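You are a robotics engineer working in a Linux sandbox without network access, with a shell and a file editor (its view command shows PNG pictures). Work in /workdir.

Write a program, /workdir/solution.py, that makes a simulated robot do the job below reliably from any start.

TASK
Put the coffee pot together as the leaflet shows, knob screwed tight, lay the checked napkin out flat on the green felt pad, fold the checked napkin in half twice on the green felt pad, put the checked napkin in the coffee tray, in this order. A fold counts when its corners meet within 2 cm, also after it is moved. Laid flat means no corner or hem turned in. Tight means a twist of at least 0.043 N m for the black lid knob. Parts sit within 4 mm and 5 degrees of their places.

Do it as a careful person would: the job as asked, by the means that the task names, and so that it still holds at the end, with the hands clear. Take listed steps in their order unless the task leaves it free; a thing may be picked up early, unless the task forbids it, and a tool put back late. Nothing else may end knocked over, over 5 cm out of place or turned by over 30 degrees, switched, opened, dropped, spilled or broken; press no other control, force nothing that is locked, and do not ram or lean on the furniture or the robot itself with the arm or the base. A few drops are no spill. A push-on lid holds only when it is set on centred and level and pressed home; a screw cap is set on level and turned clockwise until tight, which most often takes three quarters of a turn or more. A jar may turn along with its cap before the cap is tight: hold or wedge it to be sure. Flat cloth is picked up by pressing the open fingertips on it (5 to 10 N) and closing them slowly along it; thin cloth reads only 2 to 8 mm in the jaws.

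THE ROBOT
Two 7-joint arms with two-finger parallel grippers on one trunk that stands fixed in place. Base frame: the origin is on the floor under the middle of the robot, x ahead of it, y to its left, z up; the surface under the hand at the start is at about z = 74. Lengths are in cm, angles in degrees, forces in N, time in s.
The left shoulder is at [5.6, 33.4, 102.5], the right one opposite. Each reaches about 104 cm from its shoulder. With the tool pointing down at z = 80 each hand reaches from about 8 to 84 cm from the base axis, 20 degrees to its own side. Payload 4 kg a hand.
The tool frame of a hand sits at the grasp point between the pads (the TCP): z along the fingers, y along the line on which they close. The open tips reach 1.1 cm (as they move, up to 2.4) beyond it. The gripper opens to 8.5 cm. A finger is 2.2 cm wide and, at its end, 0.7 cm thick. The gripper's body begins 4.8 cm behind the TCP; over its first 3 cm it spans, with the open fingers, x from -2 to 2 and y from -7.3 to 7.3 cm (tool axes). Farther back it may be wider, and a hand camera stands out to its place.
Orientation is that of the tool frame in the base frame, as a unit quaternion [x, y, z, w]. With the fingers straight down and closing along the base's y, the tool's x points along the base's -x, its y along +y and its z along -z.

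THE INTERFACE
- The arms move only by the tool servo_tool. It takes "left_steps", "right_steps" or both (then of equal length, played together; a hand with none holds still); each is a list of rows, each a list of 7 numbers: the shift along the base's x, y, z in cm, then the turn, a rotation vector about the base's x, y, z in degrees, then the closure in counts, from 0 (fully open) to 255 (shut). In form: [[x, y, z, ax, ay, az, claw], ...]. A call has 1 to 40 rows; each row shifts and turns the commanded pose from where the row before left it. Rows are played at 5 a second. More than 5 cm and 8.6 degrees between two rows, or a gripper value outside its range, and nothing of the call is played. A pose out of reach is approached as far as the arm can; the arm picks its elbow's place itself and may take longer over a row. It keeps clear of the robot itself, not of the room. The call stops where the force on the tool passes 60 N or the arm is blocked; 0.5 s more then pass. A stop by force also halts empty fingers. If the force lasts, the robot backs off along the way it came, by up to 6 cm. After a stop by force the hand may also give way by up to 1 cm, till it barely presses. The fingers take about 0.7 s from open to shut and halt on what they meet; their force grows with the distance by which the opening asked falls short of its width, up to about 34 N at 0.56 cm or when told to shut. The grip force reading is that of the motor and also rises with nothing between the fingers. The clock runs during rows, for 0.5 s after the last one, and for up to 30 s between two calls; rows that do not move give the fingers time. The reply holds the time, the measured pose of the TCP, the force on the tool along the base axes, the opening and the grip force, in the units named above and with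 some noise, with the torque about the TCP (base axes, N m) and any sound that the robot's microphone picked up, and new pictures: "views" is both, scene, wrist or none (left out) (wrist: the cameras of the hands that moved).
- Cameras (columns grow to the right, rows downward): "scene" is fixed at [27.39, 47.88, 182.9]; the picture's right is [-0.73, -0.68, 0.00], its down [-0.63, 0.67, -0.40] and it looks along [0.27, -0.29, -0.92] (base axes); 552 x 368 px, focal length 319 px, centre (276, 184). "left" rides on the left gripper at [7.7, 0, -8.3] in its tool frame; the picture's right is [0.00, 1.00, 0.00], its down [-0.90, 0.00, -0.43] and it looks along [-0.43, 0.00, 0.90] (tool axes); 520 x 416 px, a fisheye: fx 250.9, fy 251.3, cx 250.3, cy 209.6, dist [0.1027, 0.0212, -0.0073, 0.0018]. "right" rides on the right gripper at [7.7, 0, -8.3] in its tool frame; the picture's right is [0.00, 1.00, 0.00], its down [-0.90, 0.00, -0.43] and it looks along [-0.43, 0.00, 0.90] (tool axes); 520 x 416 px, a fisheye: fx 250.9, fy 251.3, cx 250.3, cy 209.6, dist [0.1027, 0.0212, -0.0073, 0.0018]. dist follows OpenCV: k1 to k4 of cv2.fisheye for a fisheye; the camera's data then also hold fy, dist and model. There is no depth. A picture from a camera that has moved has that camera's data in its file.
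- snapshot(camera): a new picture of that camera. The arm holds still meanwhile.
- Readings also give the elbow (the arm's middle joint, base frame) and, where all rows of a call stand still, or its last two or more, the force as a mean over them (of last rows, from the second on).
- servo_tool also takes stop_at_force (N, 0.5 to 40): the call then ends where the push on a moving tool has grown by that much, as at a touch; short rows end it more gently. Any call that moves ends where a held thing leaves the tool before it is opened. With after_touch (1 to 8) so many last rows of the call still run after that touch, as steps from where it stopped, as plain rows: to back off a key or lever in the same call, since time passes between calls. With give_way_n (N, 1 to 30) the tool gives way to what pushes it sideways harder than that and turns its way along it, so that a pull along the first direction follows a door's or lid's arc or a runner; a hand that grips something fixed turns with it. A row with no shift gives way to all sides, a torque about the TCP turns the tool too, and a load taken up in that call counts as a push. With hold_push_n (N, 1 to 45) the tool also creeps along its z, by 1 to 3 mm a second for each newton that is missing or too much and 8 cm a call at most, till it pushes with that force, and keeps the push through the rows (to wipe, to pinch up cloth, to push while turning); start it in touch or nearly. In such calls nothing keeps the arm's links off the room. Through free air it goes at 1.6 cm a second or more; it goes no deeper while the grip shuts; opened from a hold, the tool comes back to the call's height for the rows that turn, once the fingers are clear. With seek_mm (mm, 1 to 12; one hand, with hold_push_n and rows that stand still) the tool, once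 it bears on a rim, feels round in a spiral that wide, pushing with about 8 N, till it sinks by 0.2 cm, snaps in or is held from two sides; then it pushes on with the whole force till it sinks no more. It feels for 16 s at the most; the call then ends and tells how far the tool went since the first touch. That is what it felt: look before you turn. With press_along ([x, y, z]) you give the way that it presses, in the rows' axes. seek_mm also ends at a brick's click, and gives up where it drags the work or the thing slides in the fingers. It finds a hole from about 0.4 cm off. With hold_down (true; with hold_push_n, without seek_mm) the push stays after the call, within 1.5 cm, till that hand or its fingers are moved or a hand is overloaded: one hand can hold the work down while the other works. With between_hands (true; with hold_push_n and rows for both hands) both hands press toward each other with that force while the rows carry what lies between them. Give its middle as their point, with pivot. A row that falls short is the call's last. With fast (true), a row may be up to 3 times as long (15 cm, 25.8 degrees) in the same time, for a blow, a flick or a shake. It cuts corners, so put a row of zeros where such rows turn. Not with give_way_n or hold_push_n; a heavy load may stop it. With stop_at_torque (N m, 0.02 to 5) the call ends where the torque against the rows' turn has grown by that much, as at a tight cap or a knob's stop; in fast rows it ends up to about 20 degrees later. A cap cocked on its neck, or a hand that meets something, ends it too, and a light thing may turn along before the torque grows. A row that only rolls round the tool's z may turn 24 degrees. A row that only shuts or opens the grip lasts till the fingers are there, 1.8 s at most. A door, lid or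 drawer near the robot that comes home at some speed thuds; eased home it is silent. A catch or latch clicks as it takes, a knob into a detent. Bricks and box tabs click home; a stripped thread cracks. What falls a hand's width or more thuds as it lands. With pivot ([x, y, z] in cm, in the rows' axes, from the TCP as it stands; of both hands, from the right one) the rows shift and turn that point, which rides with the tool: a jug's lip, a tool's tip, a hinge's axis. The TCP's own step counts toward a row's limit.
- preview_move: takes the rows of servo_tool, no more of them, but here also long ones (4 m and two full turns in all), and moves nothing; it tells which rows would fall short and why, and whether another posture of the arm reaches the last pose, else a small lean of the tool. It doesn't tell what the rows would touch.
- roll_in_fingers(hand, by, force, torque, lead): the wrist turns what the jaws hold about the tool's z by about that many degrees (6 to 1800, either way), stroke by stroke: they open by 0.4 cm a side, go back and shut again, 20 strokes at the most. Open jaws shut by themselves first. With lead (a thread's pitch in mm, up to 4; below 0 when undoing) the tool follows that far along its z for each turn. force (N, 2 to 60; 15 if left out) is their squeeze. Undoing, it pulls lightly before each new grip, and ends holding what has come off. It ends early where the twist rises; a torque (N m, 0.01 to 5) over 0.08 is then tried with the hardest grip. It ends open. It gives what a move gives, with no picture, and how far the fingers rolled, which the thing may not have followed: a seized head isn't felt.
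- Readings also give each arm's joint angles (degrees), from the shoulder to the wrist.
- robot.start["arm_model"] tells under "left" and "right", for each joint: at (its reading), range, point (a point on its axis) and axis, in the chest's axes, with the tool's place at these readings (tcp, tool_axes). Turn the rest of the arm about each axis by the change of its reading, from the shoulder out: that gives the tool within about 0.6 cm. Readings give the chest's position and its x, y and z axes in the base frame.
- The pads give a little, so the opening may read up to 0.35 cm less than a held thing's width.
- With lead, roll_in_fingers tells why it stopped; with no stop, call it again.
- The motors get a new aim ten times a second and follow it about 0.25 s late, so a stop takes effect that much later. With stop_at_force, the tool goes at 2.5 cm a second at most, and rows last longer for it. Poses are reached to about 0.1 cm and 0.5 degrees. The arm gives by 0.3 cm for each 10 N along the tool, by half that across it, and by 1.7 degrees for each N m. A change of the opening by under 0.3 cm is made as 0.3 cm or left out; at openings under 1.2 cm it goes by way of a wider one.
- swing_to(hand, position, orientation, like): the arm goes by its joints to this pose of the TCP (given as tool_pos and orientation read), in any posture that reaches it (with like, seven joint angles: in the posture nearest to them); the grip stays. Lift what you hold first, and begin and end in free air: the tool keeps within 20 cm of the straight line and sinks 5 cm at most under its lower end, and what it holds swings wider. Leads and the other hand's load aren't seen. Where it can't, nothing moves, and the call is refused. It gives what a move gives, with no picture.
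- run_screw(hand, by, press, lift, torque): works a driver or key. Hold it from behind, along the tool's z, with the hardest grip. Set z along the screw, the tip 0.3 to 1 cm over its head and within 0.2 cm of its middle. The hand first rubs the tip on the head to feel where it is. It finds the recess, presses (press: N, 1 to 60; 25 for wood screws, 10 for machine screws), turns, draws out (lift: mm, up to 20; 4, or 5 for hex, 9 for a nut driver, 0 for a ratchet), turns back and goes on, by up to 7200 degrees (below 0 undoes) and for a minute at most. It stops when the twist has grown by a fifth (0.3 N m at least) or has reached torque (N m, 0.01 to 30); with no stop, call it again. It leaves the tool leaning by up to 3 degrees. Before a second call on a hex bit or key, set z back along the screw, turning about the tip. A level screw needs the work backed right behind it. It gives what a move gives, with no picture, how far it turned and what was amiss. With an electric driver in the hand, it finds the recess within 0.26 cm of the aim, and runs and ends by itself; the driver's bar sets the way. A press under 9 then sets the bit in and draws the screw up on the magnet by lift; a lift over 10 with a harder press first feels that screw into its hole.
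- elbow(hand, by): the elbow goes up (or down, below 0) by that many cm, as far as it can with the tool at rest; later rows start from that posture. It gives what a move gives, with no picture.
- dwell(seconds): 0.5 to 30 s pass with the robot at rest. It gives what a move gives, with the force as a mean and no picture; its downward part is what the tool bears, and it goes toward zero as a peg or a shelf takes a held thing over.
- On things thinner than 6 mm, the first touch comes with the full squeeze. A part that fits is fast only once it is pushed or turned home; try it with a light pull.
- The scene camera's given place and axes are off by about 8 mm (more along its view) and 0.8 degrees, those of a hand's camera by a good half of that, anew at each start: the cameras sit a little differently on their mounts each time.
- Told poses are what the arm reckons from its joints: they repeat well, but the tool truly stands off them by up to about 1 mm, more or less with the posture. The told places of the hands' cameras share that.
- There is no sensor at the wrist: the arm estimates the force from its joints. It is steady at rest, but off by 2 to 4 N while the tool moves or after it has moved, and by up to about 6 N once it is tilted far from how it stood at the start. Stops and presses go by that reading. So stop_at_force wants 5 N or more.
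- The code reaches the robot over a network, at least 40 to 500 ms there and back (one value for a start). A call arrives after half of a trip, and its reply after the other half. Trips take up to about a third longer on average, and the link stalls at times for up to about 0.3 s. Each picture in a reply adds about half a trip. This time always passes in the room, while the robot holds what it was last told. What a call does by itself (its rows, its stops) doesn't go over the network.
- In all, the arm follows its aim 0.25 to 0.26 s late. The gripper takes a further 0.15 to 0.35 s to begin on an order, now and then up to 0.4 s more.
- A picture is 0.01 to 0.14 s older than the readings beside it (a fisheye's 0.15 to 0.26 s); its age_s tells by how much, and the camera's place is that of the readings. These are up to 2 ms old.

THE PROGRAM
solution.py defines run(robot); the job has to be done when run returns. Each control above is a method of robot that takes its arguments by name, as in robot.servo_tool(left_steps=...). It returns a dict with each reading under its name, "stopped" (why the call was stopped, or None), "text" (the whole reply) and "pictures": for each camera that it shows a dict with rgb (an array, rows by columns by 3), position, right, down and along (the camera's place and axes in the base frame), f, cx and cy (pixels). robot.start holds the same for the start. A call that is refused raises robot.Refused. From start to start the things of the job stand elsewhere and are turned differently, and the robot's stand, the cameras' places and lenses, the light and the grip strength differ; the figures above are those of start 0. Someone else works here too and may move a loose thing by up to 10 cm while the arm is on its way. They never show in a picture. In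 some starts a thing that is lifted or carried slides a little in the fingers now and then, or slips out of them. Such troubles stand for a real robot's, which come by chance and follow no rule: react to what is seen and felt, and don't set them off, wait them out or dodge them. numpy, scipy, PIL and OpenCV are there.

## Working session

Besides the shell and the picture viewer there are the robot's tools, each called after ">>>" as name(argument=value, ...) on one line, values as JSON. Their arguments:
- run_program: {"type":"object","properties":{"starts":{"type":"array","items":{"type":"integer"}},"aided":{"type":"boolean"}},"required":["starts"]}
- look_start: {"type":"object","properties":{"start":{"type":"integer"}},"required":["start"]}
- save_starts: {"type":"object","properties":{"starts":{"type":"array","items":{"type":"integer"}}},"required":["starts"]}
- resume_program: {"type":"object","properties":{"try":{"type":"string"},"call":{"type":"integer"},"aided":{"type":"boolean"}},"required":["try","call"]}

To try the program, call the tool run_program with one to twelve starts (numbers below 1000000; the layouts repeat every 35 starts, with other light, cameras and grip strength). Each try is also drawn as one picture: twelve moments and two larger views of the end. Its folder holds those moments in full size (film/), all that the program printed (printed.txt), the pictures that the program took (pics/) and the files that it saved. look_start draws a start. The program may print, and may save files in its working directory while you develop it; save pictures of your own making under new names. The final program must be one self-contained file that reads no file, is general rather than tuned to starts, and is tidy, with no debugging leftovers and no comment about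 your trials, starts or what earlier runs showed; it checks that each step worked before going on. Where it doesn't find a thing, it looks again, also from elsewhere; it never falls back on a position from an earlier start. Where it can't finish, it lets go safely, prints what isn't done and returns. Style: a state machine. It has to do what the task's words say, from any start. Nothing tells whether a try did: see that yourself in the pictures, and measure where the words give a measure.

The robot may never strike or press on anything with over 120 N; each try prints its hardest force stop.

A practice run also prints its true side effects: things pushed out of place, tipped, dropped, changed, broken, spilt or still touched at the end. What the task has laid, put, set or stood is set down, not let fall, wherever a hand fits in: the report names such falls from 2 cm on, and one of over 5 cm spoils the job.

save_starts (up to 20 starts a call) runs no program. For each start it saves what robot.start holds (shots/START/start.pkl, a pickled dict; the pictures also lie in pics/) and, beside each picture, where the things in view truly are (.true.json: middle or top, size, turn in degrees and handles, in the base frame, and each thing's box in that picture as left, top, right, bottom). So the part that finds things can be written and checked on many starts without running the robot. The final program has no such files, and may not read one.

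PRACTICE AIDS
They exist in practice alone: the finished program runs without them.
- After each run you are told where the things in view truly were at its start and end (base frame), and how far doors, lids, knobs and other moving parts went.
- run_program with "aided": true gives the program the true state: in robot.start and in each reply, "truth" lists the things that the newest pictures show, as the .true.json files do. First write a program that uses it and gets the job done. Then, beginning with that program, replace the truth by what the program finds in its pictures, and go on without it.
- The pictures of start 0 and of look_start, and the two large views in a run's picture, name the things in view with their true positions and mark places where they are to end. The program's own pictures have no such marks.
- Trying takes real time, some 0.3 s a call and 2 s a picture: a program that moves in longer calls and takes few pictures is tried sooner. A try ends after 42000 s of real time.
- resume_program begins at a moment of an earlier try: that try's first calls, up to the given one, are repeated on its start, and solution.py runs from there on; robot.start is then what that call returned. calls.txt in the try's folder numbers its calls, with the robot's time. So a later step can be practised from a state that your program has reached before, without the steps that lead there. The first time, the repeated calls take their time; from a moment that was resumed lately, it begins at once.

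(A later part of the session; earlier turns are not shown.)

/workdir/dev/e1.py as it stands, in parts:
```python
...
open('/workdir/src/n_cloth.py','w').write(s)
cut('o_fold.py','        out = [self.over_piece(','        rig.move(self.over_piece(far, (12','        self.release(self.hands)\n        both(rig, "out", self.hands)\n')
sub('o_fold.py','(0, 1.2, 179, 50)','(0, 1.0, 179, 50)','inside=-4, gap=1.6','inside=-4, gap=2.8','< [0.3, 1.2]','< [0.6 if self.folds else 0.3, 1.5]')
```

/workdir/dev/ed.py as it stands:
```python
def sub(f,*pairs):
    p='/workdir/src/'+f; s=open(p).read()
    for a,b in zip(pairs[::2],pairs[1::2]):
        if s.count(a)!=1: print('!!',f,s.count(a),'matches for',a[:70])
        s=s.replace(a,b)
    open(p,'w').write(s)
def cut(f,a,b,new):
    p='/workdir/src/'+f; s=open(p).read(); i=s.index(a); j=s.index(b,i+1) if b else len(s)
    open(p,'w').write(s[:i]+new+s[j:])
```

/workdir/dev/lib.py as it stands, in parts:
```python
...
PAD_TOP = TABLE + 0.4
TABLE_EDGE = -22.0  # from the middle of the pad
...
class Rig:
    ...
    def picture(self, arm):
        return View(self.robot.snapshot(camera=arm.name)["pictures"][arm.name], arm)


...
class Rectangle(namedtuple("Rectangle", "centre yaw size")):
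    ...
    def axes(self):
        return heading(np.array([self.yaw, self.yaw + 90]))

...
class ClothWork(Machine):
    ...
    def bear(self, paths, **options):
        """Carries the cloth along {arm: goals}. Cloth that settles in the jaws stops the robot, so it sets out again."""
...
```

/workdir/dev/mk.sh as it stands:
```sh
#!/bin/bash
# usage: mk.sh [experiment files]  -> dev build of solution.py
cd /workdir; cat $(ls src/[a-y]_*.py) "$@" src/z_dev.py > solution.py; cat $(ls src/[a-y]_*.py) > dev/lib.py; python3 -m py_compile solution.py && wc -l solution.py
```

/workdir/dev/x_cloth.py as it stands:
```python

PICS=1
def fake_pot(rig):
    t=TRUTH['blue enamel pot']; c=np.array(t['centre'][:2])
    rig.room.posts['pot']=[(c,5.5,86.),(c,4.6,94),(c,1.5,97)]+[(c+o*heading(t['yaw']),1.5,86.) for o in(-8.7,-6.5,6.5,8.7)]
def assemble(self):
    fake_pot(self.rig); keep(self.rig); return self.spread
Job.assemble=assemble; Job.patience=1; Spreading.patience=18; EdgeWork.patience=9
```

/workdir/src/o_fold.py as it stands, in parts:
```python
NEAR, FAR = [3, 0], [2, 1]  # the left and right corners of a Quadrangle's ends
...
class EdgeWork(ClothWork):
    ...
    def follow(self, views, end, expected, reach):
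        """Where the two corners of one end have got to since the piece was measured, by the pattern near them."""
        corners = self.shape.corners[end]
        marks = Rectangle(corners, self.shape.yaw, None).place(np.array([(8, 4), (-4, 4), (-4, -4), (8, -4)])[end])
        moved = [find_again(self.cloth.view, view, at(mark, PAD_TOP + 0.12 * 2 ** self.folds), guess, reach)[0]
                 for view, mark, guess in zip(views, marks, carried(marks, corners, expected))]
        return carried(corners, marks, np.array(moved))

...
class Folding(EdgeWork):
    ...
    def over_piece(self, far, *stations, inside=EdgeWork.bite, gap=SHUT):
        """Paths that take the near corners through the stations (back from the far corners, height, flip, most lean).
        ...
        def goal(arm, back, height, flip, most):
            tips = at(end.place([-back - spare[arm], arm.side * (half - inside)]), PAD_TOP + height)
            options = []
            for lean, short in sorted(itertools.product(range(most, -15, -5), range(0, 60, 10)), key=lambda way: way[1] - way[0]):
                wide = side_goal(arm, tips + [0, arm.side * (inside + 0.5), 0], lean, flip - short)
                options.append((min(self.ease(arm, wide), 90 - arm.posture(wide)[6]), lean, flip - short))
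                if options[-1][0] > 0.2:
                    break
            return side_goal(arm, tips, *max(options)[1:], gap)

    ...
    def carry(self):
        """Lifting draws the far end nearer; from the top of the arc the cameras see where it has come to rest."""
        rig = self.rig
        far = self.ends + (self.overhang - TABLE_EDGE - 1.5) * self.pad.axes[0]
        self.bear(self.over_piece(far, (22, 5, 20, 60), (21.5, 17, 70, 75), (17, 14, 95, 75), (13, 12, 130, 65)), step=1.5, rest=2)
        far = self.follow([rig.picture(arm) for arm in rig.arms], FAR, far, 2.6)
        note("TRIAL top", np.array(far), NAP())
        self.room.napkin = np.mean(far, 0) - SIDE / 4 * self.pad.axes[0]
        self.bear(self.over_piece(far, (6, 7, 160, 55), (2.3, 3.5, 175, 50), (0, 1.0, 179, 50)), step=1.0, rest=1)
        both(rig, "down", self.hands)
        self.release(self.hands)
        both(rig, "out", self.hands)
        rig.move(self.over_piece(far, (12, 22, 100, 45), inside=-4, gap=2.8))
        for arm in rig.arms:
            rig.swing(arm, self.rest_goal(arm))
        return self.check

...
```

```bash
cd /workdir/dev; python3 t_st.py FOLD1 074 075; python3 t_st.py FOLD0 074 075; python3 t_fo.py 074 075
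```

```text
074/0   near-end [ 0.3  0.5] grip [-0.4  0.7] far-est [-0.7  0.1] slid [ 0.2 -0.1] down-est [-0.9  1.1] rel [ 0.2 -0.6] = [-0.2  0.5] [-16.8 -17.4]
074/1   near-end [ 0.3  0.8] grip [ 0.0  0.0] far-est [-0.4  0.3] slid [ 0.1 -0.1] down-est [-1.5  0.9] rel [ 0.5 -0.5] = [-0.6  0.1] [-17.2 -17.6]
074/2   near-end [ 0.5  0.5] grip [-0.3  0.8] far-est [-0.5  0.3] slid [ 0.3  0.0] down-est [-1.0  1.3] rel [ 0.3 -0.4] = [-0.5  0.6] [-16.9 -17.8]
074/3   near-end [ 0.4  0.3] grip [ 0.1  0.2] far-est [-0.5  0.2] slid [ 0.1 -0.2] down-est [-1.4  0.4] rel [ 0.8 -0.4] = [-0.1  0.1] [-17.1 -17.4]
074/4   near-end [ 0.0  0.9] grip [-0.1  0.4] far-est [-1.7  0.2] slid [ 1.0 -0.1] down-est [-0.9  1.2] rel [ 0.0 -0.6] = [-0.1  0.5] [-17.0 -18.0]
074/5   near-end [-0.1  0.2] grip [-0.1  0.5] far-est [-0.5  0.1] slid [ 0.1  0.0] down-est [-0.8  0.7] rel [ 0.2 -0.5] = [-0.1  0.1] [-17.5 -17.8]
074/6   near-end [ 0.3  0.9] grip [-0.6  0.9] far-est [-0.6  0.2] slid [ 0.0 -0.1] down-est [-0.8  1.7] rel [ 0.4  0.2] = [ 0.3  1.9] [-16.9 -17.6]
074/44  near-end [-0.1  0.5] grip [-0.2  0.4] far-est [-1.2 -0.3] slid [ 0.2 -0.1] down-est [-1.2  0.7] rel [ 0.4 -0.5] = [ 0.2  0.6] [-17.4 -17.2]
074/45  near-end [ 0.4  0.1] grip [-0.2  0.6] far-est [-0.1  0.2] slid [ 0.1 -0.0] down-est [-1.1  0.8] rel [ 0.5 -0.5] = [-0.6  0.1] [-16.3 -17.2]
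074/47  near-end [-0.2  0.8] grip [-0.2  0.4] far-est [-0.5  0.3] slid [ 0.0  0.0] down-est [-0.4  1.3] rel [ 0.3 -0.0] = [ 0.3  0.9] [-17.6 -18.1]
074/50  near-end [-0.0  0.3] grip [-0.2  0.5] far-est [-0.4 -0.1] slid [ 0.1 -0.0] down-est [-0.8  0.9] rel [ 0.2 -0.6] = [-0.2  0.5] [-17.0 -17.5]
075/8   near-end [ 0.3  0.6] grip [ 0.0  0.1] far-est [-0.3  0.8] slid [ 0.4 -0.2] down-est [-1.3  0.6] rel [ 1.0 -0.3] = [-0.5 -0.4] [-0.2 -0.2]
075/11  near-end [-0.4  0.9] grip [-0.1  0.1] far-est [-1.1 -0.2] slid [ 0.5 -0.1] down-est [-0.3  0.8] rel [ 0.1 -0.2] = [ 0.5  0.8] [-0.7 -0.5]
075/13  near-end [ 0.3  1.1] grip [-0.2 -0.1] far-est [-0.7  0.6] slid [ 0.9  0.6] down-est [-0.9  1.1] rel [ 1.6  0.1] = [ 0.4  0.0] [-1.1 -1.2]
075/15  near-end [ 0.6  0.3] grip [-0.2  0.1] far-est [ 0.0  0.4] slid [ 0.1  0.0] down-est [-1.1  0.5] rel [ 0.5 -0.5] = [-0.7 -0.4] [-0.7 -0.8]
075/16  near-end [ 0.2  0.2] grip [-0.2  0.2] far-est [-0.9  0.3] slid [ 0.2 -0.2] down-est [-0.8  0.4] rel [ 0.4 -0.5] = [ 0.3 -0.2] [-0.9 -0.9]
075/17  near-end [ 0.3  0.7] grip [ 0.0  0.2] far-est [-1.0  0.0] slid [ 0.2  0.0] down-est [-0.7  1.3] rel [ 0.4 -0.3] = [ 0.5  0.9] [ 0.2  0.0]
075/18  near-end [ 0.5  0.6] grip [-0.1  0.2] far-est [ 0.5  0.7] slid [ 0.0  0.0] down-est [-0.9  0.9] rel [ 0.5 -0.8] = [-1.0 -0.6] [-1.0 -1.7]
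075/19  near-end [-0.0  0.5] grip [ 0.1  0.2] far-est [-1.0 -0.4] slid [ 0.9  0.2] down-est [-0.8  0.5] rel [ 0.7 -0.2] = [-0.0  0.6] [ 0.0  0.3]
075/35  near-end [-0.0  0.7] grip [-0.0  0.0] far-est [-1.6  0.0] slid [ 0.4  0.1] down-est [-1.0  0.7] rel [ 0.0 -0.9] = [ 0.3 -0.2] [-1.1 -0.6]
075/41  near-end [ 0.1  2.0] grip [-0.1  0.2] far-est [-0.1  1.5] slid [ 0.1 -0.2] down-est [-5.3  9.2] rel [ 0.2 -0.2] = [-5.0  7.6] [-0.4 -1.0]
075/42  near-end [ 0.0  0.7] grip [ 0.0  0.2] far-est [-1.5 -0.2] slid [ 0.3 -0.1] down-est [-0.8  0.9] rel [ 0.6 -0.4] = [ 1.0  0.9] [-1.0 -0.8]
074/0   near-end [ 0.8 -0.2  0.2  0.8] far-est [-0.8 -0.2  0.1  0.3] slid [ 0.5  1.0] out-est [-0.5  0.6  0.2 -0.0] [-15.1 -15.3]
074/1   near-end [ 0.1 -0.7  0.1  0.8] far-est [-1.0  0.4 -0.8  1.0] slid [ 0.1  0.6] out-est [-0.4  0.2 -0.2  0.5] [-16.6 -17.0]
074/2   near-end [ 0.1 -0.7  0.8  0.3] far-est [-1.1 -0.1  0.1  1.2] slid [ 0.9  0.3] out-est [ 0.2 -0.2 -0.6  0.1] [-14.8 -15.8]
074/3   near-end [ 0.1 -0.4  0.3  0.7] far-est [ 0.6 -0.6  0.0  0.4] slid [ 0.0  0.2] out-est [-0.4  0.1  0.1  0.8] [-17.5 -15.9]
074/4   near-end [ 0.1 -0.4 -0.1  0.7] far-est [ 0.1 -0.7 -0.9  0.6] slid [ 0.2  0.6] out-est [-0.1  0.0  0.2  0.7] [-17.1 -17.7]
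074/5   near-end [ 0.0 -0.7 -0.4  0.2] far-est [ 0.0  0.3 -0.3  1.1] slid [ 0.6  0.7] out-est [ 0.3  0.7  0.6  0.3] [-15.6 -16.1]
074/6   near-end [ 0.2 -1.1  0.4  0.8] far-est [-0.6 -1.1  0.4  0.7] slid [ 0.4  0.3] out-est [-0.3 -0.4 -0.2  0.6] [-15.5 -15.2]
074/44  near-end [-0.0 -0.3 -0.4  0.5] far-est [ 0.4 -0.4 -0.5  0.3] slid [ 0.0  0.7] out-est [ 0.5  1.0  0.6  0.3] [-16.4 -16.4]
074/45  near-end [ 0.2 -0.2 -0.1  0.5] far-est [-0.7 -0.2 -0.1  1.0] slid [ 0.5  0.6] out-est [-0.0  0.2  0.5  0.1] [-15.8 -15.7]
074/47  near-end [-0.3 -0.5  0.4  0.2] far-est [-0.8 -0.8 -0.2  0.2] slid [ 1.6 -0.2] out-est [ 1.2  1.1  0.1  0.7] [-15.9 -16.0]
074/50  near-end [ 0.2  0.3 -0.2  0.8] far-est [-0.4 -0.4 -0.6  0.7] slid [ 0.1  0.8] out-est [-0.1  0.4  0.1  0.3] [-16.2 -17.4]
075/8   near-end [ 0.5 -0.5  0.4  0.9] far-est [-0.6 -0.2 -1.0  1.0] slid [ 0.2  1.4] out-est [-0.6  0.3 -0.3  0.2] [ 0.8  1.2]
075/11  near-end [ 0.1 -0.4 -0.1  0.3] far-est [-0.5 -0.5 -1.2 -0.1] slid [ 0.4  0.7] out-est [-0.1  0.4 -0.5 -0.1] [ 0.8  1.3]
075/13  near-end [ 0.2 -0.4  0.7  0.7] far-est [-0.1 -0.2  0.1  0.5] slid [ 1.8  1.3] out-est [ 0.1  0.4 -0.4  0.1] [ 0.9  1.2]
075/14  near-end [ 0.2 -0.8  0.0  0.8] far-est [ 3.7 -1.1 -0.6  0.3] slid [ 0.0  0.8] out-est [ 1.4  0.1  0.0  1.0] [-2.6  0.5]
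075/15  near-end [-0.1 -0.5 -0.1  0.1] far-est [-0.2 -0.5 -0.6  0.6] slid [ 0.0  0.8] out-est [ 0.2 -0.2 -0.2 -0.4] [ 0.3  0.3]
075/16  near-end [ 0.4 -0.8  0.6  0.5] far-est [-0.3 -0.4  0.6  0.2] slid [ 1.3  0.1] out-est [ 1.0  0.6  0.1  0.6] [ 0.7  0.6]
075/17  near-end [ 0.2 -0.1 -0.0  0.8] far-est [-0.4 -0.4 -0.3  0.7] slid [ 0.0  0.1] out-est [ 0.0  1.3  0.8  1.1] [ 0.6  0.5]
075/18  near-end [ 0.0 -0.2  0.4  0.9] far-est [ 0.2 -0.5  0.2  1.3] slid [ 0.0  0.3] out-est [ 0.4  0.1 -0.2  1.0] [ 0.3  0.4]
075/19  near-end [ 0.8  0.1 -0.1  0.5] far-est [ 0.3  0.0 -1.1  0.8] slid [ 0.0  1.1] out-est [-0.2  0.6  0.3  0.3] [ 0.6  1.3]
075/35  near-end [ 0.7 -0.4 -0.1  0.6] far-est [ 0.3 -0.5 -1.0  0.0] slid [ 0.6  0.3] out-est [ 0.1  0.9 -0.1  0.4] [ 0.7  1.2]
075/41  near-end [ 0.7 -0.3  0.5  0.7] far-est [ 0.0  0.1  0.2  0.3] slid [ 2.7  2.3] out-est [-0.6  0.4 -0.6  0.3] [ 0.6  0.8]
075/42  near-end [ 0.2 -0.8  0.9  0.3] far-est [-0.4 -0.5 -0.8  0.1] slid [ 1.3  0.0] out-est [ 0.2 -0.3 -0.2 -0.4] [ 0.9  1.4]
074/0   L[-0.3  0.7  0.2] R[-0.9  0.0  0.2] | g0.31,0.19 n[-0.5  0.4 -0.3] f[-0.6  0.1 -0.1] d[-0.2  0.5  0.7] =1.1 | g0.4 0.9 0.9 6.8
074/1   L[ 0.5 -0.3  1.1] R[ 0.3 -0.2  0.8] | g0.21,0.21 n[ 0.5 -0.4 -0.2] f[-0.5 -0.6  0.6] d[-0.6  0.1  0.4] =1.4 | g0.36 0.9 1.3 1.8
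074/2   L[ 0.3 -0.1  0.1] R[-1.0 -0.7  0.6] | g0.32,0.21 n[ 0.7  0.8  0.0] f[-0.3 -0.1  0.0] d[-0.5  0.6 -0.1] =1.1 | g0.32 1.2 1.3 1.5
074/3   L[-1.0  0.7  1.5] R[-0.1  0.4  1.1] | g0.24,0.2 n[ 0.2  0.2  0.1] f[-0.7 -0.3 -0.6] d[-0.1  0.1  0.4] =1.0 | g0.41 0.8 0.7 1.6
074/4   L[-0.5  0.6  1.2] R[ 0.6  0.2  0.6] | g0.41,0.24 n[ 0.2  0.7  0.1] f[-0.7  0.1 -0.6] d[-0.1  0.5  0.0] =1.0 | g0.36 0.9 0.9 1.7
074/5   L[-0.2  0.2  0.3] R[ 0.2 -0.8  1.2] | g0.2,0.2 n[ 0.8  0.0 -0.7] f[-0.1 -0.2  0.0] d[-0.1  0.1  0.4] =1.1 | g0.4 0.6 0.7 1.5
074/6   L[-0.3  0.3  0.0] R[-1.0 -0.1  1.2] | g0.28,0.19 n[ 0.0  0.8  0.0] f[-0.2 -0.2  0.0] d[ 0.3  1.9 -0.2] =2.4
074/7  
074/44  L[ 0.1  1.2  0.2] R[ 0.4  0.0  0.6] | g0.25,0.19 n[ 0.0 -0.3 -0.3] f[-0.6  0.3  0.0] d[ 0.2  0.6  0.2] =1.0 | g0.31 0.7 0.8 0.9
074/45  L[ 0.1  0.1  0.6] R[ 0.1 -0.5  0.3] | g0.2,0.2 n[ 0.1 -0.3 -0.1] f[ 0.0  0.1 -0.2] d[-0.6  0.1  0.4] =0.9 | g0.36 0.5 0.9 1.6
074/47  L[ 0.2  1.1  0.0] R[ 0.4  0.1  0.1] | g0.2,0.2 n[ 0.1  0.4  0.1] f[-1.0  0.1  0.0] d[ 0.3  0.9  0.2] =1.5 | g0.33 1.4 1.0 1.9
074/50  L[ 0.1  0.5  0.3] R[ 0.2  0.0  0.3] | g0.21,0.23 n[ 0.1 -0.3 -0.1] f[-0.4  0.2 -0.1] d[-0.2  0.5  0.3] =0.9 | g0.39 0.7 0.9 1.8
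075/8   L[-0.2  0.3  0.3] R[-0.3 -0.5 -0.1] | g0.2,0.2 n[-0.8 -0.1  0.3] f[-0.4 -0.1  0.0] d[-0.5 -0.4  1.2] =1.8 | g0.52 1.8 1.5 1.5 1.6
075/11  L[ 0.0  0.7  0.6] R[-0.1  0.5  1.0] | g0.2,0.2 n[ 1.2  0.6 -0.5] f[-0.6 -0.1 -0.3] d[ 0.5  0.8  1.0] =2.1 | g0.4 3.2 3.1 3.0 2.8
075/13  L[-1.6  0.4  0.7] R[-1.7 -0.4 -0.4] | g0.19,0.16 n[ 0.7  2.1 -0.4] f[-0.1 -1.4 -0.1] d[ 0.4  0.0  0.2] =2.2
075/14  L[-2.3  1.2 -1.0] R[-0.2  1.0  0.4]
075/15  L[ 0.3  0.2  0.6] R[-0.3 -0.7  1.3] | g1.04,0.22 n[ 0.7  0.0 -0.9] f[-0.1  0.3 -0.4] d[-0.7 -0.4  0.5] =1.6 | g0.37 1.3 1.9 1.9 2.5
075/16  L[-0.1  0.8 -0.2] R[-0.5  0.6  0.3] | g0.21,0.21 n[ 0.9  0.0  0.0] f[-0.5 -0.5  0.0] d[ 0.3 -0.2  0.1] =1.0 | g0.36 1.3 1.3 1.2 0.9
075/17  L[ 0.3  1.5  0.5] R[ 1.0  0.5 -0.3] | g0.2,0.2 n[ 0.5  0.7  0.1] f[-1.3  0.0  0.0] d[ 0.5  0.9  0.3] =2.0 | g0.28 1.7 1.3 1.4 0.9
075/18  L[ 0.2  0.6  0.0] R[-0.7 -0.1  1.9] | g0.19,0.19 n[ 0.1 -0.1 -0.3] f[-0.4  0.2 -0.1] d[-1.0 -0.6  0.3] =1.3 | g0.35 1.1 1.5 1.5 1.7
075/19  L[-0.5  0.5  0.4] R[ 0.2 -0.1  0.1] | g0.21,0.21 n[-1.0 -0.2  0.1] f[-0.5 -0.4 -0.3] d[-0.0  0.6  1.2] =1.7 | g0.39 2.2 1.9 2.0 1.7
075/35  L[-0.8  1.4  0.0] R[ 0.6  0.4  0.8] | g0.24,0.19 n[ 0.5  0.6  0.8] f[-0.7 -0.5 -0.2] d[ 0.3 -0.2  0.3] =1.2 | g0.27 1.0 0.9 0.9 0.9
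075/41  L[-3.3 -0.2  0.6] R[-3.1 -0.3  0.5] | g0.2,0.17 n[-9.4 16.9  0.2] f[-0.1  3.6  0.1] d[-5.0  7.6  0.3] =20.4
075/42  L[-0.7  0.0  0.9] R[ 0.6 -0.5  0.1] | g0.2,0.2 n[ 0.1 -0.5 -0.1] f[ 0.0  0.4  0.4] d[ 1.0  0.9  0.1] =1.6 | g0.33 1.5 1.1 1.0 1.4
L [-0.2  0.5  0.3] [ 0.9  0.5  0.5]
R [-0.1 -0.1  0.5] [ 0.9  0.5  0.5]
2 [-0.1  0.5  0.3] [ 1.1  1.6  0.4]
```

```bash
cd /workdir; cp -r src dev/src_bak5; cat > /tmp/e.py <<'E'
import sys; sys.path.insert(0,'/workdir/dev')
from ed import *
sub('o_fold.py','''        rig = self.rig
        far = self.ends + (self.overhang - TABLE_EDGE - 1.5) * self.pad.axes[0]
        self.bear(self.over_piece(far, (22, 5, 20, 60), (21.5, 17, 70, 75), (17, 14, 95, 75), (13, 12, 130, 65)), step=1.5, rest=2)
        far = self.follow([rig.picture(arm) for arm in rig.arms], FAR, far, 2.6)
''','''        rig, trail = self.rig, (22.3, 20.9)[self.folds]
        far = self.ends + (self.overhang - 1 + trail) * self.pad.axes[0]
        self.bear(self.over_piece(far, (trail + 0.5, 5, 20, 60), (trail, 17, 70, 75), (17, 15, 95, 75), (13, 13.3, 125, 65), (8.8, 11.2, 150, 60)),
                  step=1.5, rest=2)
        far = self.follow([rig.picture(arm) for arm in rig.arms], FAR, far, 1.9)
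''','''(6, 7, 160, 55), (2.3, 3.5, 175, 50), (0, 1.0, 179, 50))''','''(4.9, 7.9, 162, 55), (1.9, 4.2, 175, 50), (0, 1.0, 179, 50))''',
'''arm.side * (half - inside)]), PAD_TOP + height)''','''arm.side * (half - inside) - 0.3]), PAD_TOP + height)''')
E
python3 /tmp/e.py; dev/mk.sh dev/x_cloth.py
```

```text
1974 solution.py
```

>>> run_program(starts=[36,37,38,39,40,43,46,48,49,51,52,53], aided=true)

```text
start 36: the program ran to its end; ended at 494 s after 191 calls; force stops 0; side effects: none; picture: runs/079_start36/film.png
truly, at the start (base frame, cm): blue enamel pot middle [65.6, 41.9, 80.0], turned -3.0 degrees; filter chamber middle [72.8, 59.4, 78.0], turned 3.0 degrees; coffee tamper middle [58.7, 53.6, 76.7], turned -78.0 degrees; water sieve middle [44.7, 63.5, 74.9], turned 30.0 degrees; enamel lid middle [44.8, 42.1, 75.5], turned -172.0 degrees; black lid knob middle [55.6, 72.8, 75.1], turned -65.0 degrees; checked napkin middle [49.9, -21.1, 75.7], its own corners [[43.6, -12.6, 74.4], [40.6, -18.7, 75.1], [61.1, -23.3, 74.1], [53.5, -15.2, 74.1]], 23% lying open; green felt pad top [58.0, 15.3, 74.4], turned -90.0 degrees; coffee tray top [83.2, -15.6, 74.5], turned -86.0 degrees
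truly, at the end (base frame, cm): blue enamel pot middle [65.6, 42.0, 80.0], turned -3.0 degrees; filter chamber middle [72.8, 59.4, 78.0], turned 3.0 degrees; coffee tamper middle [58.7, 53.6, 76.7], turned -78.0 degrees; water sieve middle [44.7, 63.5, 74.9], turned 30.0 degrees; enamel lid middle [44.8, 42.1, 75.5], turned -172.0 degrees; black lid knob middle [55.6, 72.8, 75.1], turned -65.0 degrees; checked napkin middle [54.8, 12.7, 74.8], its own corners [[41.8, -2.4, 74.5], [65.8, -2.7, 75.1], [69.5, 27.3, 75.3], [42.0, 28.8, 74.5]], 80% lying open; green felt pad top [58.0, 15.3, 74.4], turned -90.0 degrees; coffee tray top [83.2, -15.6, 74.5], turned -86.0 degrees
lay_by_two: the fingers do not hold the cloth
lay_by_two: the fingers do not hold the cloth
grip_end: the fingers do not hold the cloth
the napkin does not lie as it should after 0 folds
Not done: laying the napkin out flat; folding the napkin twice; putting the napkin in the tray.

start 37: the program ran to its end; ended at 347 s after 124 calls; force stops 0; side effects: none; picture: runs/079_start37/film.png
truly, at the start (base frame, cm): blue enamel pot middle [73.8, 36.0, 80.0], turned 4.0 degrees; filter chamber middle [73.4, 59.9, 78.0], turned 114.0 degrees; coffee tamper middle [58.1, 40.0, 76.7], turned -81.0 degrees; water sieve middle [55.2, 61.4, 74.9], turned -57.0 degrees; enamel lid middle [46.5, 34.7, 75.5], turned 156.0 degrees; black lid knob middle [70.5, 48.4, 75.1], turned -158.0 degrees; checked napkin middle [56.4, -25.2, 75.9], its own corners [[50.4, -14.8, 74.1], [46.7, -23.6, 74.9], [62.7, -26.1, 75.9], [57.3, -21.1, 74.4]], 20% lying open; green felt pad top [63.0, 10.3, 74.4], turned -90.0 degrees; coffee tray top [82.4, -24.2, 74.5], turned -65.0 degrees
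truly, at the end (base frame, cm): blue enamel pot middle [80.0, 37.1, 80.0], turned 5.0 degrees; filter chamber middle [73.4, 59.9, 78.0], turned 114.0 degrees; coffee tamper middle [58.1, 40.0, 76.7], turned -81.0 degrees; water sieve middle [55.2, 61.4, 74.9], turned -57.0 degrees; enamel lid middle [46.5, 34.7, 75.5], turned 156.0 degrees; black lid knob middle [70.5, 48.4, 75.1], turned -158.0 degrees; checked napkin middle [62.4, 7.9, 74.7], its own corners [[49.0, -1.2, 74.5], [49.5, -1.4, 74.5], [77.7, 1.7, 75.2], [77.4, 1.5, 75.0]], 48% lying open; green felt pad top [63.0, 10.3, 74.4], turned -90.0 degrees; coffee tray top [82.4, -24.2, 74.5], turned -65.0 degrees
the napkin does not lie as it should after 1 folds
Not done: laying the napkin out flat; folding the napkin twice; putting the napkin in the tray.

start 38: the program ran to its end; ended at 433 s after 176 calls; force stops 0; side effects: none; picture: runs/079_start38/film.png
truly, at the start (base frame, cm): blue enamel pot middle [65.5, 25.6, 80.0], turned 5.0 degrees; filter chamber middle [74.2, 49.6, 78.0], turned -169.0 degrees; coffee tamper middle [51.0, 38.2, 76.7], turned -113.0 degrees; water sieve middle [55.7, 50.9, 74.9], turned -74.0 degrees; enamel lid middle [47.4, 23.9, 75.5], turned 102.0 degrees; black lid knob middle [43.2, 39.4, 75.1], turned 148.0 degrees; checked napkin middle [47.8, -29.4, 75.9], its own corners [[45.2, -19.9, 74.1], [38.5, -26.3, 74.2], [52.6, -30.5, 77.5], [50.9, -24.6, 74.7]], 19% lying open; green felt pad top [58.0, 0.3, 74.4], turned -90.0 degrees; coffee tray top [77.7, -37.0, 74.5], turned -113.0 degrees
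truly, at the end (base frame, cm): blue enamel pot middle [65.5, 25.6, 80.0], turned 5.0 degrees; filter chamber middle [74.2, 49.6, 78.0], turned -169.0 degrees; coffee tamper middle [51.0, 38.2, 76.7], turned -113.0 degrees; water sieve middle [55.7, 50.9, 74.9], turned -74.0 degrees; enamel lid middle [47.4, 23.9, 75.5], turned 102.0 degrees; black lid knob middle [43.2, 39.4, 75.1], turned 148.0 degrees; checked napkin middle [77.5, -36.5, 74.8], its own corners [[86.1, -31.2, 74.6], [86.3, -32.1, 74.7], [87.1, -32.1, 74.7], [87.4, -32.6, 74.7]], 27% lying open; green felt pad top [58.0, 0.3, 74.4], turned -90.0 degrees; coffee tray top [77.7, -37.0, 74.5], turned -113.0 degrees; coffee tray middle [77.7, -37.0, 75.5], turned -113.0 degrees

start 39: the program ran to its end; ended at 492 s after 192 calls; force stops 0; side effects: none; picture: runs/079_start39/film.png
truly, at the start (base frame, cm): blue enamel pot middle [62.9, 25.7, 80.0], turned 3.0 degrees; filter chamber middle [74.4, 39.5, 78.0], turned -179.0 degrees; coffee tamper middle [64.3, 53.5, 76.7], turned -34.0 degrees; water sieve middle [44.0, 41.1, 74.9], turned 82.0 degrees; enamel lid middle [44.2, 28.9, 75.5], turned -4.0 degrees; black lid knob middle [60.3, 38.9, 75.1], turned -51.0 degrees; checked napkin middle [48.8, -38.3, 75.7], its own corners [[39.8, -28.1, 77.2], [38.9, -34.6, 75.0], [57.0, -41.7, 74.1], [51.0, -33.8, 74.7]], 25% lying open; green felt pad top [58.0, 0.3, 74.4], turned -90.0 degrees; coffee tray top [80.2, -31.1, 74.5], turned -54.0 degrees
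truly, at the end (base frame, cm): blue enamel pot middle [60.8, 30.4, 80.0], turned 2.0 degrees; filter chamber middle [74.4, 39.5, 78.0], turned -179.0 degrees; coffee tamper middle [64.3, 53.5, 76.7], turned -34.0 degrees; water sieve middle [44.0, 41.1, 74.9], turned 82.0 degrees; enamel lid middle [44.2, 28.9, 75.5], turned -4.0 degrees; black lid knob middle [60.3, 38.9, 75.1], turned -51.0 degrees; checked napkin middle [77.9, -29.3, 75.0], its own corners [[81.3, -19.8, 74.6], [82.1, -19.8, 74.6], [81.9, -19.6, 74.7], [81.8, -20.6, 75.1]], 25% lying open; green felt pad top [58.0, 0.3, 74.4], turned -90.0 degrees; coffee tray top [80.2, -31.1, 74.5], turned -54.0 degrees

start 40: the program ran to its end; ended at 541 s after 200 calls; force stops 0; side effects: none; picture: runs/079_start40/film.png
truly, at the start (base frame, cm): blue enamel pot middle [67.5, 29.8, 80.0], turned 24.0 degrees; filter chamber middle [75.0, 46.5, 78.0], turned 94.0 degrees; coffee tamper middle [61.5, 45.4, 76.7], turned 124.0 degrees; water sieve middle [51.8, 60.1, 74.9], turned -166.0 degrees; enamel lid middle [47.2, 35.0, 75.5], turned -18.0 degrees; black lid knob middle [51.9, 47.5, 75.1], turned -37.0 degrees; checked napkin middle [56.9, -21.4, 75.5], its own corners [[49.5, -11.1, 74.5], [47.5, -18.6, 75.4], [66.1, -27.6, 74.1], [58.1, -14.6, 75.8]], 24% lying open; green felt pad top [63.0, 5.3, 74.4], turned -90.0 degrees; coffee tray top [89.7, -28.6, 74.5], turned -68.0 degrees
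truly, at the end (base frame, cm): blue enamel pot middle [67.5, 29.8, 80.0], turned 24.0 degrees; filter chamber middle [75.0, 46.5, 78.0], turned 94.0 degrees; coffee tamper middle [61.5, 45.4, 76.7], turned 124.0 degrees; water sieve middle [51.8, 60.1, 74.9], turned -166.0 degrees; enamel lid middle [47.2, 35.0, 75.5], turned -18.0 degrees; black lid knob middle [51.9, 47.5, 75.1], turned -37.0 degrees; checked napkin middle [55.3, 2.6, 74.5], its own corners [[63.1, 17.2, 76.5], [61.7, -13.2, 74.5], [62.2, -12.9, 74.5], [62.9, 17.3, 75.0]], 51% lying open; green felt pad top [63.0, 5.3, 74.4], turned -90.0 degrees; coffee tray top [89.7, -28.6, 74.5], turned -68.0 degrees
the napkin does not lie as it should after 1 folds
Not done: laying the napkin out flat; folding the napkin twice; putting the napkin in the tray.

start 43: the program ran to its end; ended at 682 s after 270 calls; force stops 0; side effects: none; picture: runs/079_start43/film.png
truly, at the start (base frame, cm): blue enamel pot middle [70.8, 23.2, 80.0], turned 0.0 degrees; filter chamber middle [67.5, 35.0, 78.0], turned -90.0 degrees; coffee tamper middle [74.7, 47.2, 76.7], turned 142.0 degrees; water sieve middle [50.7, 42.6, 74.9], turned 95.0 degrees; enamel lid middle [52.0, 21.6, 75.5], turned -84.0 degrees; black lid knob middle [51.5, 30.7, 75.1], turned 150.0 degrees; checked napkin middle [51.8, -40.8, 75.6], its own corners [[45.0, -32.5, 74.1], [41.5, -40.5, 75.0], [62.3, -44.3, 74.2], [52.2, -35.5, 74.8]], 23% lying open; green felt pad top [58.0, -4.7, 74.4], turned -90.0 degrees; coffee tray top [87.5, -28.6, 74.5], turned -118.0 degrees
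truly, at the end (base frame, cm): blue enamel pot middle [70.8, 23.2, 80.0], turned 0.0 degrees; filter chamber middle [67.5, 35.0, 78.0], turned -90.0 degrees; coffee tamper middle [74.7, 47.2, 76.7], turned 142.0 degrees; water sieve middle [50.7, 42.6, 74.9], turned 95.0 degrees; enamel lid middle [52.0, 21.6, 75.5], turned -84.0 degrees; black lid knob middle [51.5, 30.7, 75.1], turned 150.0 degrees; checked napkin middle [87.8, -28.4, 74.9], its own corners [[96.3, -23.2, 74.6], [95.8, -23.5, 75.0], [96.3, -25.8, 75.6], [96.5, -26.1, 76.3]], 26% lying open; green felt pad top [58.0, -4.7, 74.4], turned -90.0 degrees; coffee tray top [87.5, -28.6, 74.5], turned -118.0 degrees
lay_by_two: the fingers do not hold the cloth
lay_by_two: the fingers do not hold the cloth
lay_by_two: the fingers do not hold the cloth
lay_by_one: the fingers do not hold the cloth

start 46: the program ran to its end; ended at 566 s after 221 calls; force stops 0; side effects: none; picture: runs/079_start46/film.png
truly, at the start (base frame, cm): blue enamel pot middle [71.1, 21.6, 80.0], turned 2.0 degrees; filter chamber middle [74.5, 39.7, 78.0], turned -148.0 degrees; coffee tamper middle [48.2, 49.2, 76.7], turned -108.0 degrees; water sieve middle [48.1, 35.1, 74.9], turned -69.0 degrees; enamel lid middle [42.0, 20.2, 75.5], turned -169.0 degrees; black lid knob middle [58.9, 41.3, 75.1], turned 66.0 degrees; checked napkin middle [49.3, -39.8, 75.9], its own corners [[46.1, -30.7, 74.1], [40.6, -36.5, 74.1], [53.1, -41.2, 78.1], [56.5, -35.7, 74.7]], 20% lying open; green felt pad top [58.0, -4.7, 74.4], turned -90.0 degrees; coffee tray top [88.7, -34.3, 74.5], turned -57.0 degrees
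truly, at the end (base frame, cm): blue enamel pot middle [72.0, 26.5, 80.0], turned 2.0 degrees; filter chamber middle [74.5, 39.7, 78.0], turned -148.0 degrees; coffee tamper middle [48.2, 49.2, 76.7], turned -108.0 degrees; water sieve middle [48.1, 35.1, 74.9], turned -69.0 degrees; enamel lid middle [42.0, 20.2, 75.5], turned -169.0 degrees; black lid knob middle [58.9, 41.3, 75.1], turned 66.0 degrees; checked napkin middle [87.6, -32.8, 75.8], its own corners [[89.1, -23.4, 75.7], [90.9, -24.4, 75.3], [89.1, -22.6, 74.6], [89.4, -23.1, 75.3]], 25% lying open; green felt pad top [58.0, -4.7, 74.4], turned -90.0 degrees; coffee tray top [94.2, -31.1, 74.5], turned -48.0 degrees

start 48: the program ran to its end; ended at 908 s after 345 calls; force stops 0; side effects: none; picture: runs/079_start48/film.png
truly, at the start (base frame, cm): blue enamel pot middle [63.7, 44.4, 80.0], turned -17.0 degrees; filter chamber middle [73.7, 63.9, 78.0], turned 22.0 degrees; coffee tamper middle [54.6, 68.2, 76.7], turned -154.0 degrees; water sieve middle [44.7, 54.9, 74.9], turned -95.0 degrees; enamel lid middle [43.6, 42.0, 75.5], turned 95.0 degrees; black lid knob middle [55.3, 58.0, 75.1], turned 154.0 degrees; checked napkin middle [51.6, -18.9, 75.7], its own corners [[46.5, -10.7, 74.1], [41.6, -17.0, 75.5], [56.3, -21.3, 74.1], [54.8, -14.6, 74.1]], 24% lying open; green felt pad top [58.0, 15.3, 74.4], turned -90.0 degrees; coffee tray top [74.3, -21.2, 74.5], turned -93.0 degrees
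truly, at the end (base frame, cm): blue enamel pot middle [63.7, 44.4, 80.0], turned -17.0 degrees; filter chamber middle [73.7, 63.9, 78.0], turned 22.0 degrees; coffee tamper middle [54.6, 68.2, 76.7], turned -154.0 degrees; water sieve middle [44.7, 54.9, 74.9], turned -95.0 degrees; enamel lid middle [43.6, 42.0, 75.5], turned 95.0 degrees; black lid knob middle [55.3, 58.0, 75.1], turned 154.0 degrees; checked napkin middle [73.7, -20.4, 74.8], its own corners [[81.1, -13.3, 75.5], [81.0, -14.1, 75.5], [80.9, -13.2, 74.6], [80.8, -13.1, 74.6]], 26% lying open; green felt pad top [58.0, 15.3, 74.4], turned -90.0 degrees; coffee tray top [74.3, -21.2, 74.5], turned -93.0 degrees; coffee tray middle [74.3, -21.2, 75.5], turned -93.0 degrees
lay_by_two: the fingers do not hold the cloth
lay_by_two: the fingers do not hold the cloth
lay_by_two: the fingers do not hold the cloth
lay_by_one: the fingers do not hold the cloth

start 49: the program ran to its end; ended at 742 s after 285 calls; force stops 0; side effects: none; picture: runs/079_start49/film.png
truly, at the start (base frame, cm): blue enamel pot middle [65.1, 20.4, 80.0], turned 8.0 degrees; filter chamber middle [66.8, 35.6, 78.0], turned -86.0 degrees; coffee tamper middle [63.9, 48.9, 76.7], turned -88.0 degrees; water sieve middle [51.6, 49.4, 74.9], turned 11.0 degrees; enamel lid middle [44.1, 27.0, 75.5], turned 164.0 degrees; black lid knob middle [53.7, 31.8, 75.1], turned -87.0 degrees; checked napkin middle [47.7, -38.5, 76.0], its own corners [[40.4, -29.7, 74.1], [37.3, -39.1, 74.7], [58.4, -42.7, 74.1], [52.2, -31.3, 75.6]], 28% lying open; green felt pad top [58.0, -4.7, 74.4], turned -90.0 degrees; coffee tray top [78.9, -39.7, 74.5], turned -99.0 degrees; coffee tray middle [78.9, -39.7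, 75.5], turned -99.0 degrees
truly, at the end (base frame, cm): blue enamel pot middle [65.1, 20.4, 80.0], turned 8.0 degrees; filter chamber middle [66.8, 35.6, 78.0], turned -86.0 degrees; coffee tamper middle [63.9, 48.9, 76.7], turned -88.0 degrees; water sieve middle [51.6, 49.4, 74.9], turned 11.0 degrees; enamel lid middle [44.1, 27.0, 75.5], turned 164.0 degrees; black lid knob middle [53.7, 31.8, 75.1], turned -87.0 degrees; checked napkin middle [78.4, -38.7, 74.8], its own corners [[86.9, -33.1, 75.5], [85.9, -32.0, 74.8], [86.4, -32.1, 74.8], [86.7, -32.5, 74.8]], 27% lying open; green felt pad top [58.0, -4.7, 74.4], turned -90.0 degrees; coffee tray top [78.9, -39.7, 74.5], turned -99.0 degrees
lay_by_two: stopped in row 1 (left hand): the arm was blocked (arm near the other arm); the commanded pose is 
lay_by_two: the fingers do not hold the cloth

start 51: the program ran to its end; ended at 775 s after 264 calls; force stops 0; side effects: none; picture: runs/079_start51/film.png
truly, at the start (base frame, cm): blue enamel pot middle [60.8, 32.5, 80.0], turned 100.0 degrees; filter chamber middle [67.7, 55.5, 78.0], turned -172.0 degrees; coffee tamper middle [54.2, 58.2, 76.7], turned 33.0 degrees; water sieve middle [46.1, 42.8, 74.9], turned -103.0 degrees; enamel lid middle [42.9, 29.1, 75.5], turned 75.0 degrees; black lid knob middle [40.4, 58.2, 75.1], turned 112.0 degrees; checked napkin middle [51.0, -24.2, 75.6], its own corners [[43.1, -16.3, 74.1], [40.8, -23.6, 75.4], [60.7, -28.3, 74.1], [53.3, -19.2, 75.9]], 26% lying open; green felt pad top [58.0, 5.3, 74.4], turned -90.0 degrees; coffee tray top [84.9, -28.4, 74.5], turned -95.0 degrees
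truly, at the end (base frame, cm): blue enamel pot middle [60.8, 32.5, 80.0], turned 100.0 degrees; filter chamber middle [67.7, 55.5, 78.0], turned -172.0 degrees; coffee tamper middle [54.2, 58.2, 76.7], turned 33.0 degrees; water sieve middle [46.1, 42.8, 74.9], turned -103.0 degrees; enamel lid middle [43.6, 30.0, 75.5], turned 69.0 degrees; black lid knob middle [40.4, 58.2, 75.1], turned 112.0 degrees; checked napkin middle [59.9, 7.1, 75.0], its own corners [[43.4, -4.7, 75.1], [46.0, 14.2, 74.5], [74.2, 5.9, 75.8], [73.2, -4.1, 74.5]], 63% lying open; green felt pad top [58.0, 5.3, 74.4], turned -90.0 degrees; coffee tray top [84.9, -28.4, 74.5], turned -95.0 degrees
lay_by_two: the fingers do not hold the cloth
lay_by_two: no clear way for the left hand
lay_by_two: the fingers do not hold the cloth
lay_by_two: the fingers do not hold the cloth
lay_by_two: the fingers do not hold the cloth
Not done: putting the coffee pot together; laying the napkin out flat; folding the napkin twice; putting the n

start 52: the program ran to its end; ended at 743 s after 269 calls; force stops 0; side effects: none; picture: runs/079_start52/film.png
truly, at the start (base frame, cm): blue enamel pot middle [65.5, 29.9, 80.1], turned -178.0 degrees; filter chamber middle [50.5, 47.7, 78.0], turned 176.0 degrees; coffee tamper middle [72.4, 46.0, 76.7], turned -47.0 degrees; water sieve middle [70.3, 60.0, 74.9], turned 90.0 degrees; enamel lid middle [44.5, 30.9, 75.5], turned 14.0 degrees; black lid knob middle [61.5, 39.9, 75.1], turned -170.0 degrees; checked napkin middle [50.1, -22.1, 75.9], its own corners [[45.6, -11.6, 74.5], [42.9, -19.5, 75.1], [47.4, -23.9, 78.1], [55.0, -15.7, 74.1]], 21% lying open; green felt pad top [58.0, 5.3, 74.4], turned -90.0 degrees; coffee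 tray top [74.8, -31.8, 74.5], turned -84.0 degrees; coffee tray middle [74.8, -31.8, 75.5], turned -84.0 degrees
truly, at the end (base frame, cm): blue enamel pot middle [65.5, 29.9, 80.1], turned -178.0 degrees; filter chamber middle [50.5, 47.7, 78.0], turned 176.0 degrees; coffee tamper middle [72.4, 46.0, 76.7], turned -47.0 degrees; water sieve middle [70.3, 60.0, 74.9], turned 90.0 degrees; enamel lid middle [44.5, 30.9, 75.5], turned 14.0 degrees; black lid knob middle [61.5, 39.9, 75.1], turned -170.0 degrees; checked napkin middle [73.4, -29.7, 74.8], its own corners [[80.8, -22.6, 74.9], [80.9, -22.6, 75.2], [81.2, -22.7, 75.3], [81.0, -23.3, 75.4]], 25% lying open; green felt pad top [58.0, 5.3, 74.4], turned -90.0 degrees; coffee tray top [74.8, -31.8, 74.5], turned -84.0 degrees; coffee tray middle [74.8, -31.8, 75.5], turned -84.0 degrees
lay_by_two: the fingers do not hold the cloth

start 53: the program ran to its end; ended at 909 s after 340 calls; force stops 0; side effects: none; picture: runs/079_start53/film.png
truly, at the start (base frame, cm): blue enamel pot middle [71.5, 40.7, 80.0], turned 17.0 degrees; filter chamber middle [75.7, 61.2, 78.0], turned -126.0 degrees; coffee tamper middle [38.7, 58.3, 76.7], turned 105.0 degrees; water sieve middle [52.5, 56.2, 74.9], turned -135.0 degrees; enamel lid middle [45.9, 38.2, 75.5], turned -34.0 degrees; black lid knob middle [62.3, 62.1, 75.1], turned -148.0 degrees; checked napkin middle [51.1, -16.0, 75.8], its own corners [[46.0, -4.3, 74.4], [42.3, -10.6, 74.5], [58.5, -19.0, 74.1], [57.2, -12.3, 74.1]], 25% lying open; green felt pad top [58.0, 15.3, 74.4], turned -90.0 degrees; coffee tray top [83.0, -19.7, 74.5], turned -115.0 degrees
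truly, at the end (base frame, cm): blue enamel pot middle [71.5, 40.7, 80.0], turned 17.0 degrees; filter chamber middle [75.7, 61.2, 78.0], turned -126.0 degrees; coffee tamper middle [38.7, 58.3, 76.7], turned 105.0 degrees; water sieve middle [52.5, 56.2, 74.9], turned -135.0 degrees; enamel lid middle [45.5, 38.1, 75.5], turned -28.0 degrees; black lid knob middle [62.3, 62.1, 75.1], turned -148.0 degrees; checked napkin middle [83.1, -19.3, 74.8], its own corners [[90.7, -14.9, 75.5], [91.4, -14.4, 75.9], [92.1, -14.4, 75.5], [92.1, -14.1, 74.9]], 26% lying open; green felt pad top [58.0, 15.3, 74.4], turned -90.0 degrees; coffee tray top [83.0, -19.7, 74.5], turned -115.0 degrees
lay_by_two: the fingers do not hold the cloth
lay_by_two: the fingers do not hold the cloth
lay_by_two: the fingers do not hold the cloth
```

```bash
cd /workdir/dev; python3 t_st.py FOLD1 079; python3 t_st.py FOLD0 079; python3 t_fo.py 079
```

```text
079/38  near-end [-0.6  0.4] grip [-0.1  0.2] far-est [-0.4  0.4] slid [ 0.1 -0.2] down-est [-0.3  0.3] rel [ 0.2 -1.0] = [ 0.2 -1.0] [-0.4 -0.5]
079/39  near-end [ 0.2  0.6] grip [-0.2  0.2] far-est [-0.7  0.1] slid [ 0.1 -0.1] down-est [-0.9  0.6] rel [ 0.5 -0.6] = [ 0.1  0.0] [-0.1 -0.1]
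079/43  near-end [ 0.4  0.5] grip [-0.2  0.0] far-est [-0.3  0.2] slid [ 0.7  0.1] down-est [-0.8  0.3] rel [ 0.2 -0.5] = [-1.0 -0.5] [ 0.5  0.3]
079/46  near-end [ 0.4  0.6] grip [-0.1  0.1] far-est [-0.5  0.4] slid [ 0.4 -0.1] down-est [-1.1  0.5] rel [ 0.4 -0.5] = [-0.7 -0.3] [-0.7 -0.5]
079/48  near-end [ 0.4  0.3] grip [-0.2  0.2] far-est [-0.4 -0.3] slid [ 0.0 -0.0] down-est [-0.8  0.3] rel [ 0.5 -0.5] = [ 0.0  0.2] [-0.3 -0.6]
079/49  near-end [ 0.4  0.4] grip [-0.2  0.2] far-est [-1.0  0.5] slid [ 0.5 -0.3] down-est [-0.8  0.3] rel [-0.0 -0.9] = [-0.2 -0.7] [ 0.0 -0.1]
079/52  near-end [-0.1  0.5] grip [ 0.0  0.1] far-est [-0.5  0.6] slid [ 0.2 -0.4] down-est [-0.6  0.5] rel [ 0.4 -0.6] = [ 0.0 -0.2] [-0.7 -1.0]
079/53  near-end [ 0.4  0.9] grip [-0.1  0.0] far-est [-1.1 -0.2] slid [ 0.1 -0.1] down-est [-1.2  0.7] rel [ 0.3 -0.2] = [ 0.1  0.8] [ 0.2  0.6]
079/37  near-end [ 0.6 -0.9  0.4  0.5] far-est [-0.3 -1.0 -0.6  0.0] slid [ 0.2  0.2] out-est [ 0.1 -0.5 -0.0  0.2] [-0.1  0.0]
079/38  near-end [-0.4 -0.6  0.3  0.3] far-est [-0.5  0.3  0.1  0.5] slid [ 1.1  0.0] out-est [ 0.8  0.1  0.0  0.4] [-0.1 -0.1]
079/39  near-end [-0.2 -0.4 -0.3  0.5] far-est [-0.1 -0.3 -0.7  1.0] slid [ 0.3  0.6] out-est [ 0.8  0.1  0.6  0.1] [-0.4  0.1]
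079/40  near-end [-0.2 -0.7  0.8  0.8] far-est [-0.5 -0.3  0.0  1.2] slid [ 1.1 -0.1] out-est [ 0.9 -0.4 -0.5  0.6] [ 0.0  0.0]
079/43  near-end [ 0.1 -0.4  0.6  0.8] far-est [-0.4 -0.2 -0.1  0.5] slid [ 0.4  0.5] out-est [ 0.2  0.0 -0.3  0.2] [ 0.2  0.3]
079/46  near-end [ 0.5 -0.8  0.9  0.7] far-est [-0.7  0.0  0.0  0.6] slid [ 0.1  0.4] out-est [-0.1 -0.5 -0.7 -0.6] [-0.1  0.1]
079/48  near-end [ 0.1 -0.5  0.3  0.4] far-est [ 0.5 -0.8  0.1  0.2] slid [ 0.2  0.0] out-est [ 0.2 -0.1  0.1 -0.4] [-0.8  0.0]
079/49  near-end [-0.5 -0.7  0.4  0.0] far-est [-1.2 -0.7  0.6  0.4] slid [ 1.3  0.0] out-est [ 1.3 -0.6 -0.1 -0.1] [-0.8 -0.6]
079/52  near-end [-0.1 -0.3  0.0  0.6] far-est [-0.8 -0.4 -0.9  0.7] slid [ 0.9  0.6] out-est [ 0.1  0.6  0.3  0.3] [ 0.1  0.0]
079/53  near-end [ 0.4 -0.2  0.4  0.8] far-est [-0.2 -0.1 -0.8  0.3] slid [ 0.0  0.2] out-est [-0.5  0.3 -0.1  0.1] [-0.2  0.2]
079/36  miss
079/37  L[-0.1  0.4  0.2] R[ 0.4  0.2  0.0]
079/38  L[ 0.2 -0.7  1.1] R[-0.1 -0.2  0.0] | g0.21,0.21 n[ 0.0  0.1 -0.1] f[-0.5 -0.3  0.0] d[ 0.2 -1.0  0.0] =1.2 | g0.32 1.5 1.7 1.7 1.9
079/39  L[ 0.5  0.0  1.2] R[ 0.8 -0.4  1.2] | g0.2,0.2 n[ 0.7 -0.6 -0.5] f[-0.2 -0.8  0.0] d[ 0.1  0.0  0.2] =1.0 | g0.45 0.9 1.1 1.1 1.1
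079/40  L[ 0.2 -0.1  1.5] R[-0.5 -0.3  0.0]
079/43  L[ 0.2  0.1  0.9] R[-0.4 -0.3  2.0] | g0.2,0.2 n[-1.2 -0.7 -0.3] f[ 0.1 -0.3  0.3] d[-1.0 -0.5  1.1] =2.2 | g0.4 1.9 2.2 2.2 3.4
079/46  L[ 0.4 -0.5  0.6] R[-0.9 -1.0 -0.2] | g0.97,0.19 n[ 0.8  1.0  0.4] f[-0.4 -0.4  0.6] d[-0.7 -0.3  0.0] =1.6 | g0.43 1.8 2.3 2.4 2.6
079/48  L[-0.5  0.4  0.0] R[ 0.0 -0.6 -0.2] | g0.21,0.21 n[ 0.3 -0.1 -0.1] f[-0.3 -0.3  0.0] d[ 0.0  0.2  0.7] =0.8 | g0.36 0.5 0.8 0.7 1.4
079/49  L[ 1.0  0.0  0.6] R[-0.6 -0.3  1.3] | g0.21,0.21 n[ 0.4  0.2 -0.8] f[ 0.1  0.4  0.0] d[-0.2 -0.7  0.5] =1.4 | g0.35 1.3 1.7 1.7 1.6
079/51 
079/52  L[-0.1  0.4  0.8] R[ 0.8 -0.3  0.5] | g0.21,0.21 n[ 0.0 -0.7  0.1] f[-0.2  0.2 -0.3] d[ 0.0 -0.2  0.3] =0.8 | g0.31 0.9 0.9 0.9 0.9
079/53  L[-0.3  0.4  0.7] R[ 0.4  0.0 -0.1] | g0.21,0.21 n[ 0.1  0.7 -0.3] f[-0.4 -0.1 -0.1] d[ 0.1  0.8  0.1] =1.3 | g0.28 1.3 0.9 0.9 1.7
L [ 0.2  0.0  0.8] [ 0.4  0.4  0.4]
R [-0.1 -0.3  0.0] [ 0.6  0.3  0.7]
2 [ 0.0 -0.2  0.3] [ 0.4  0.5  0.3]
```

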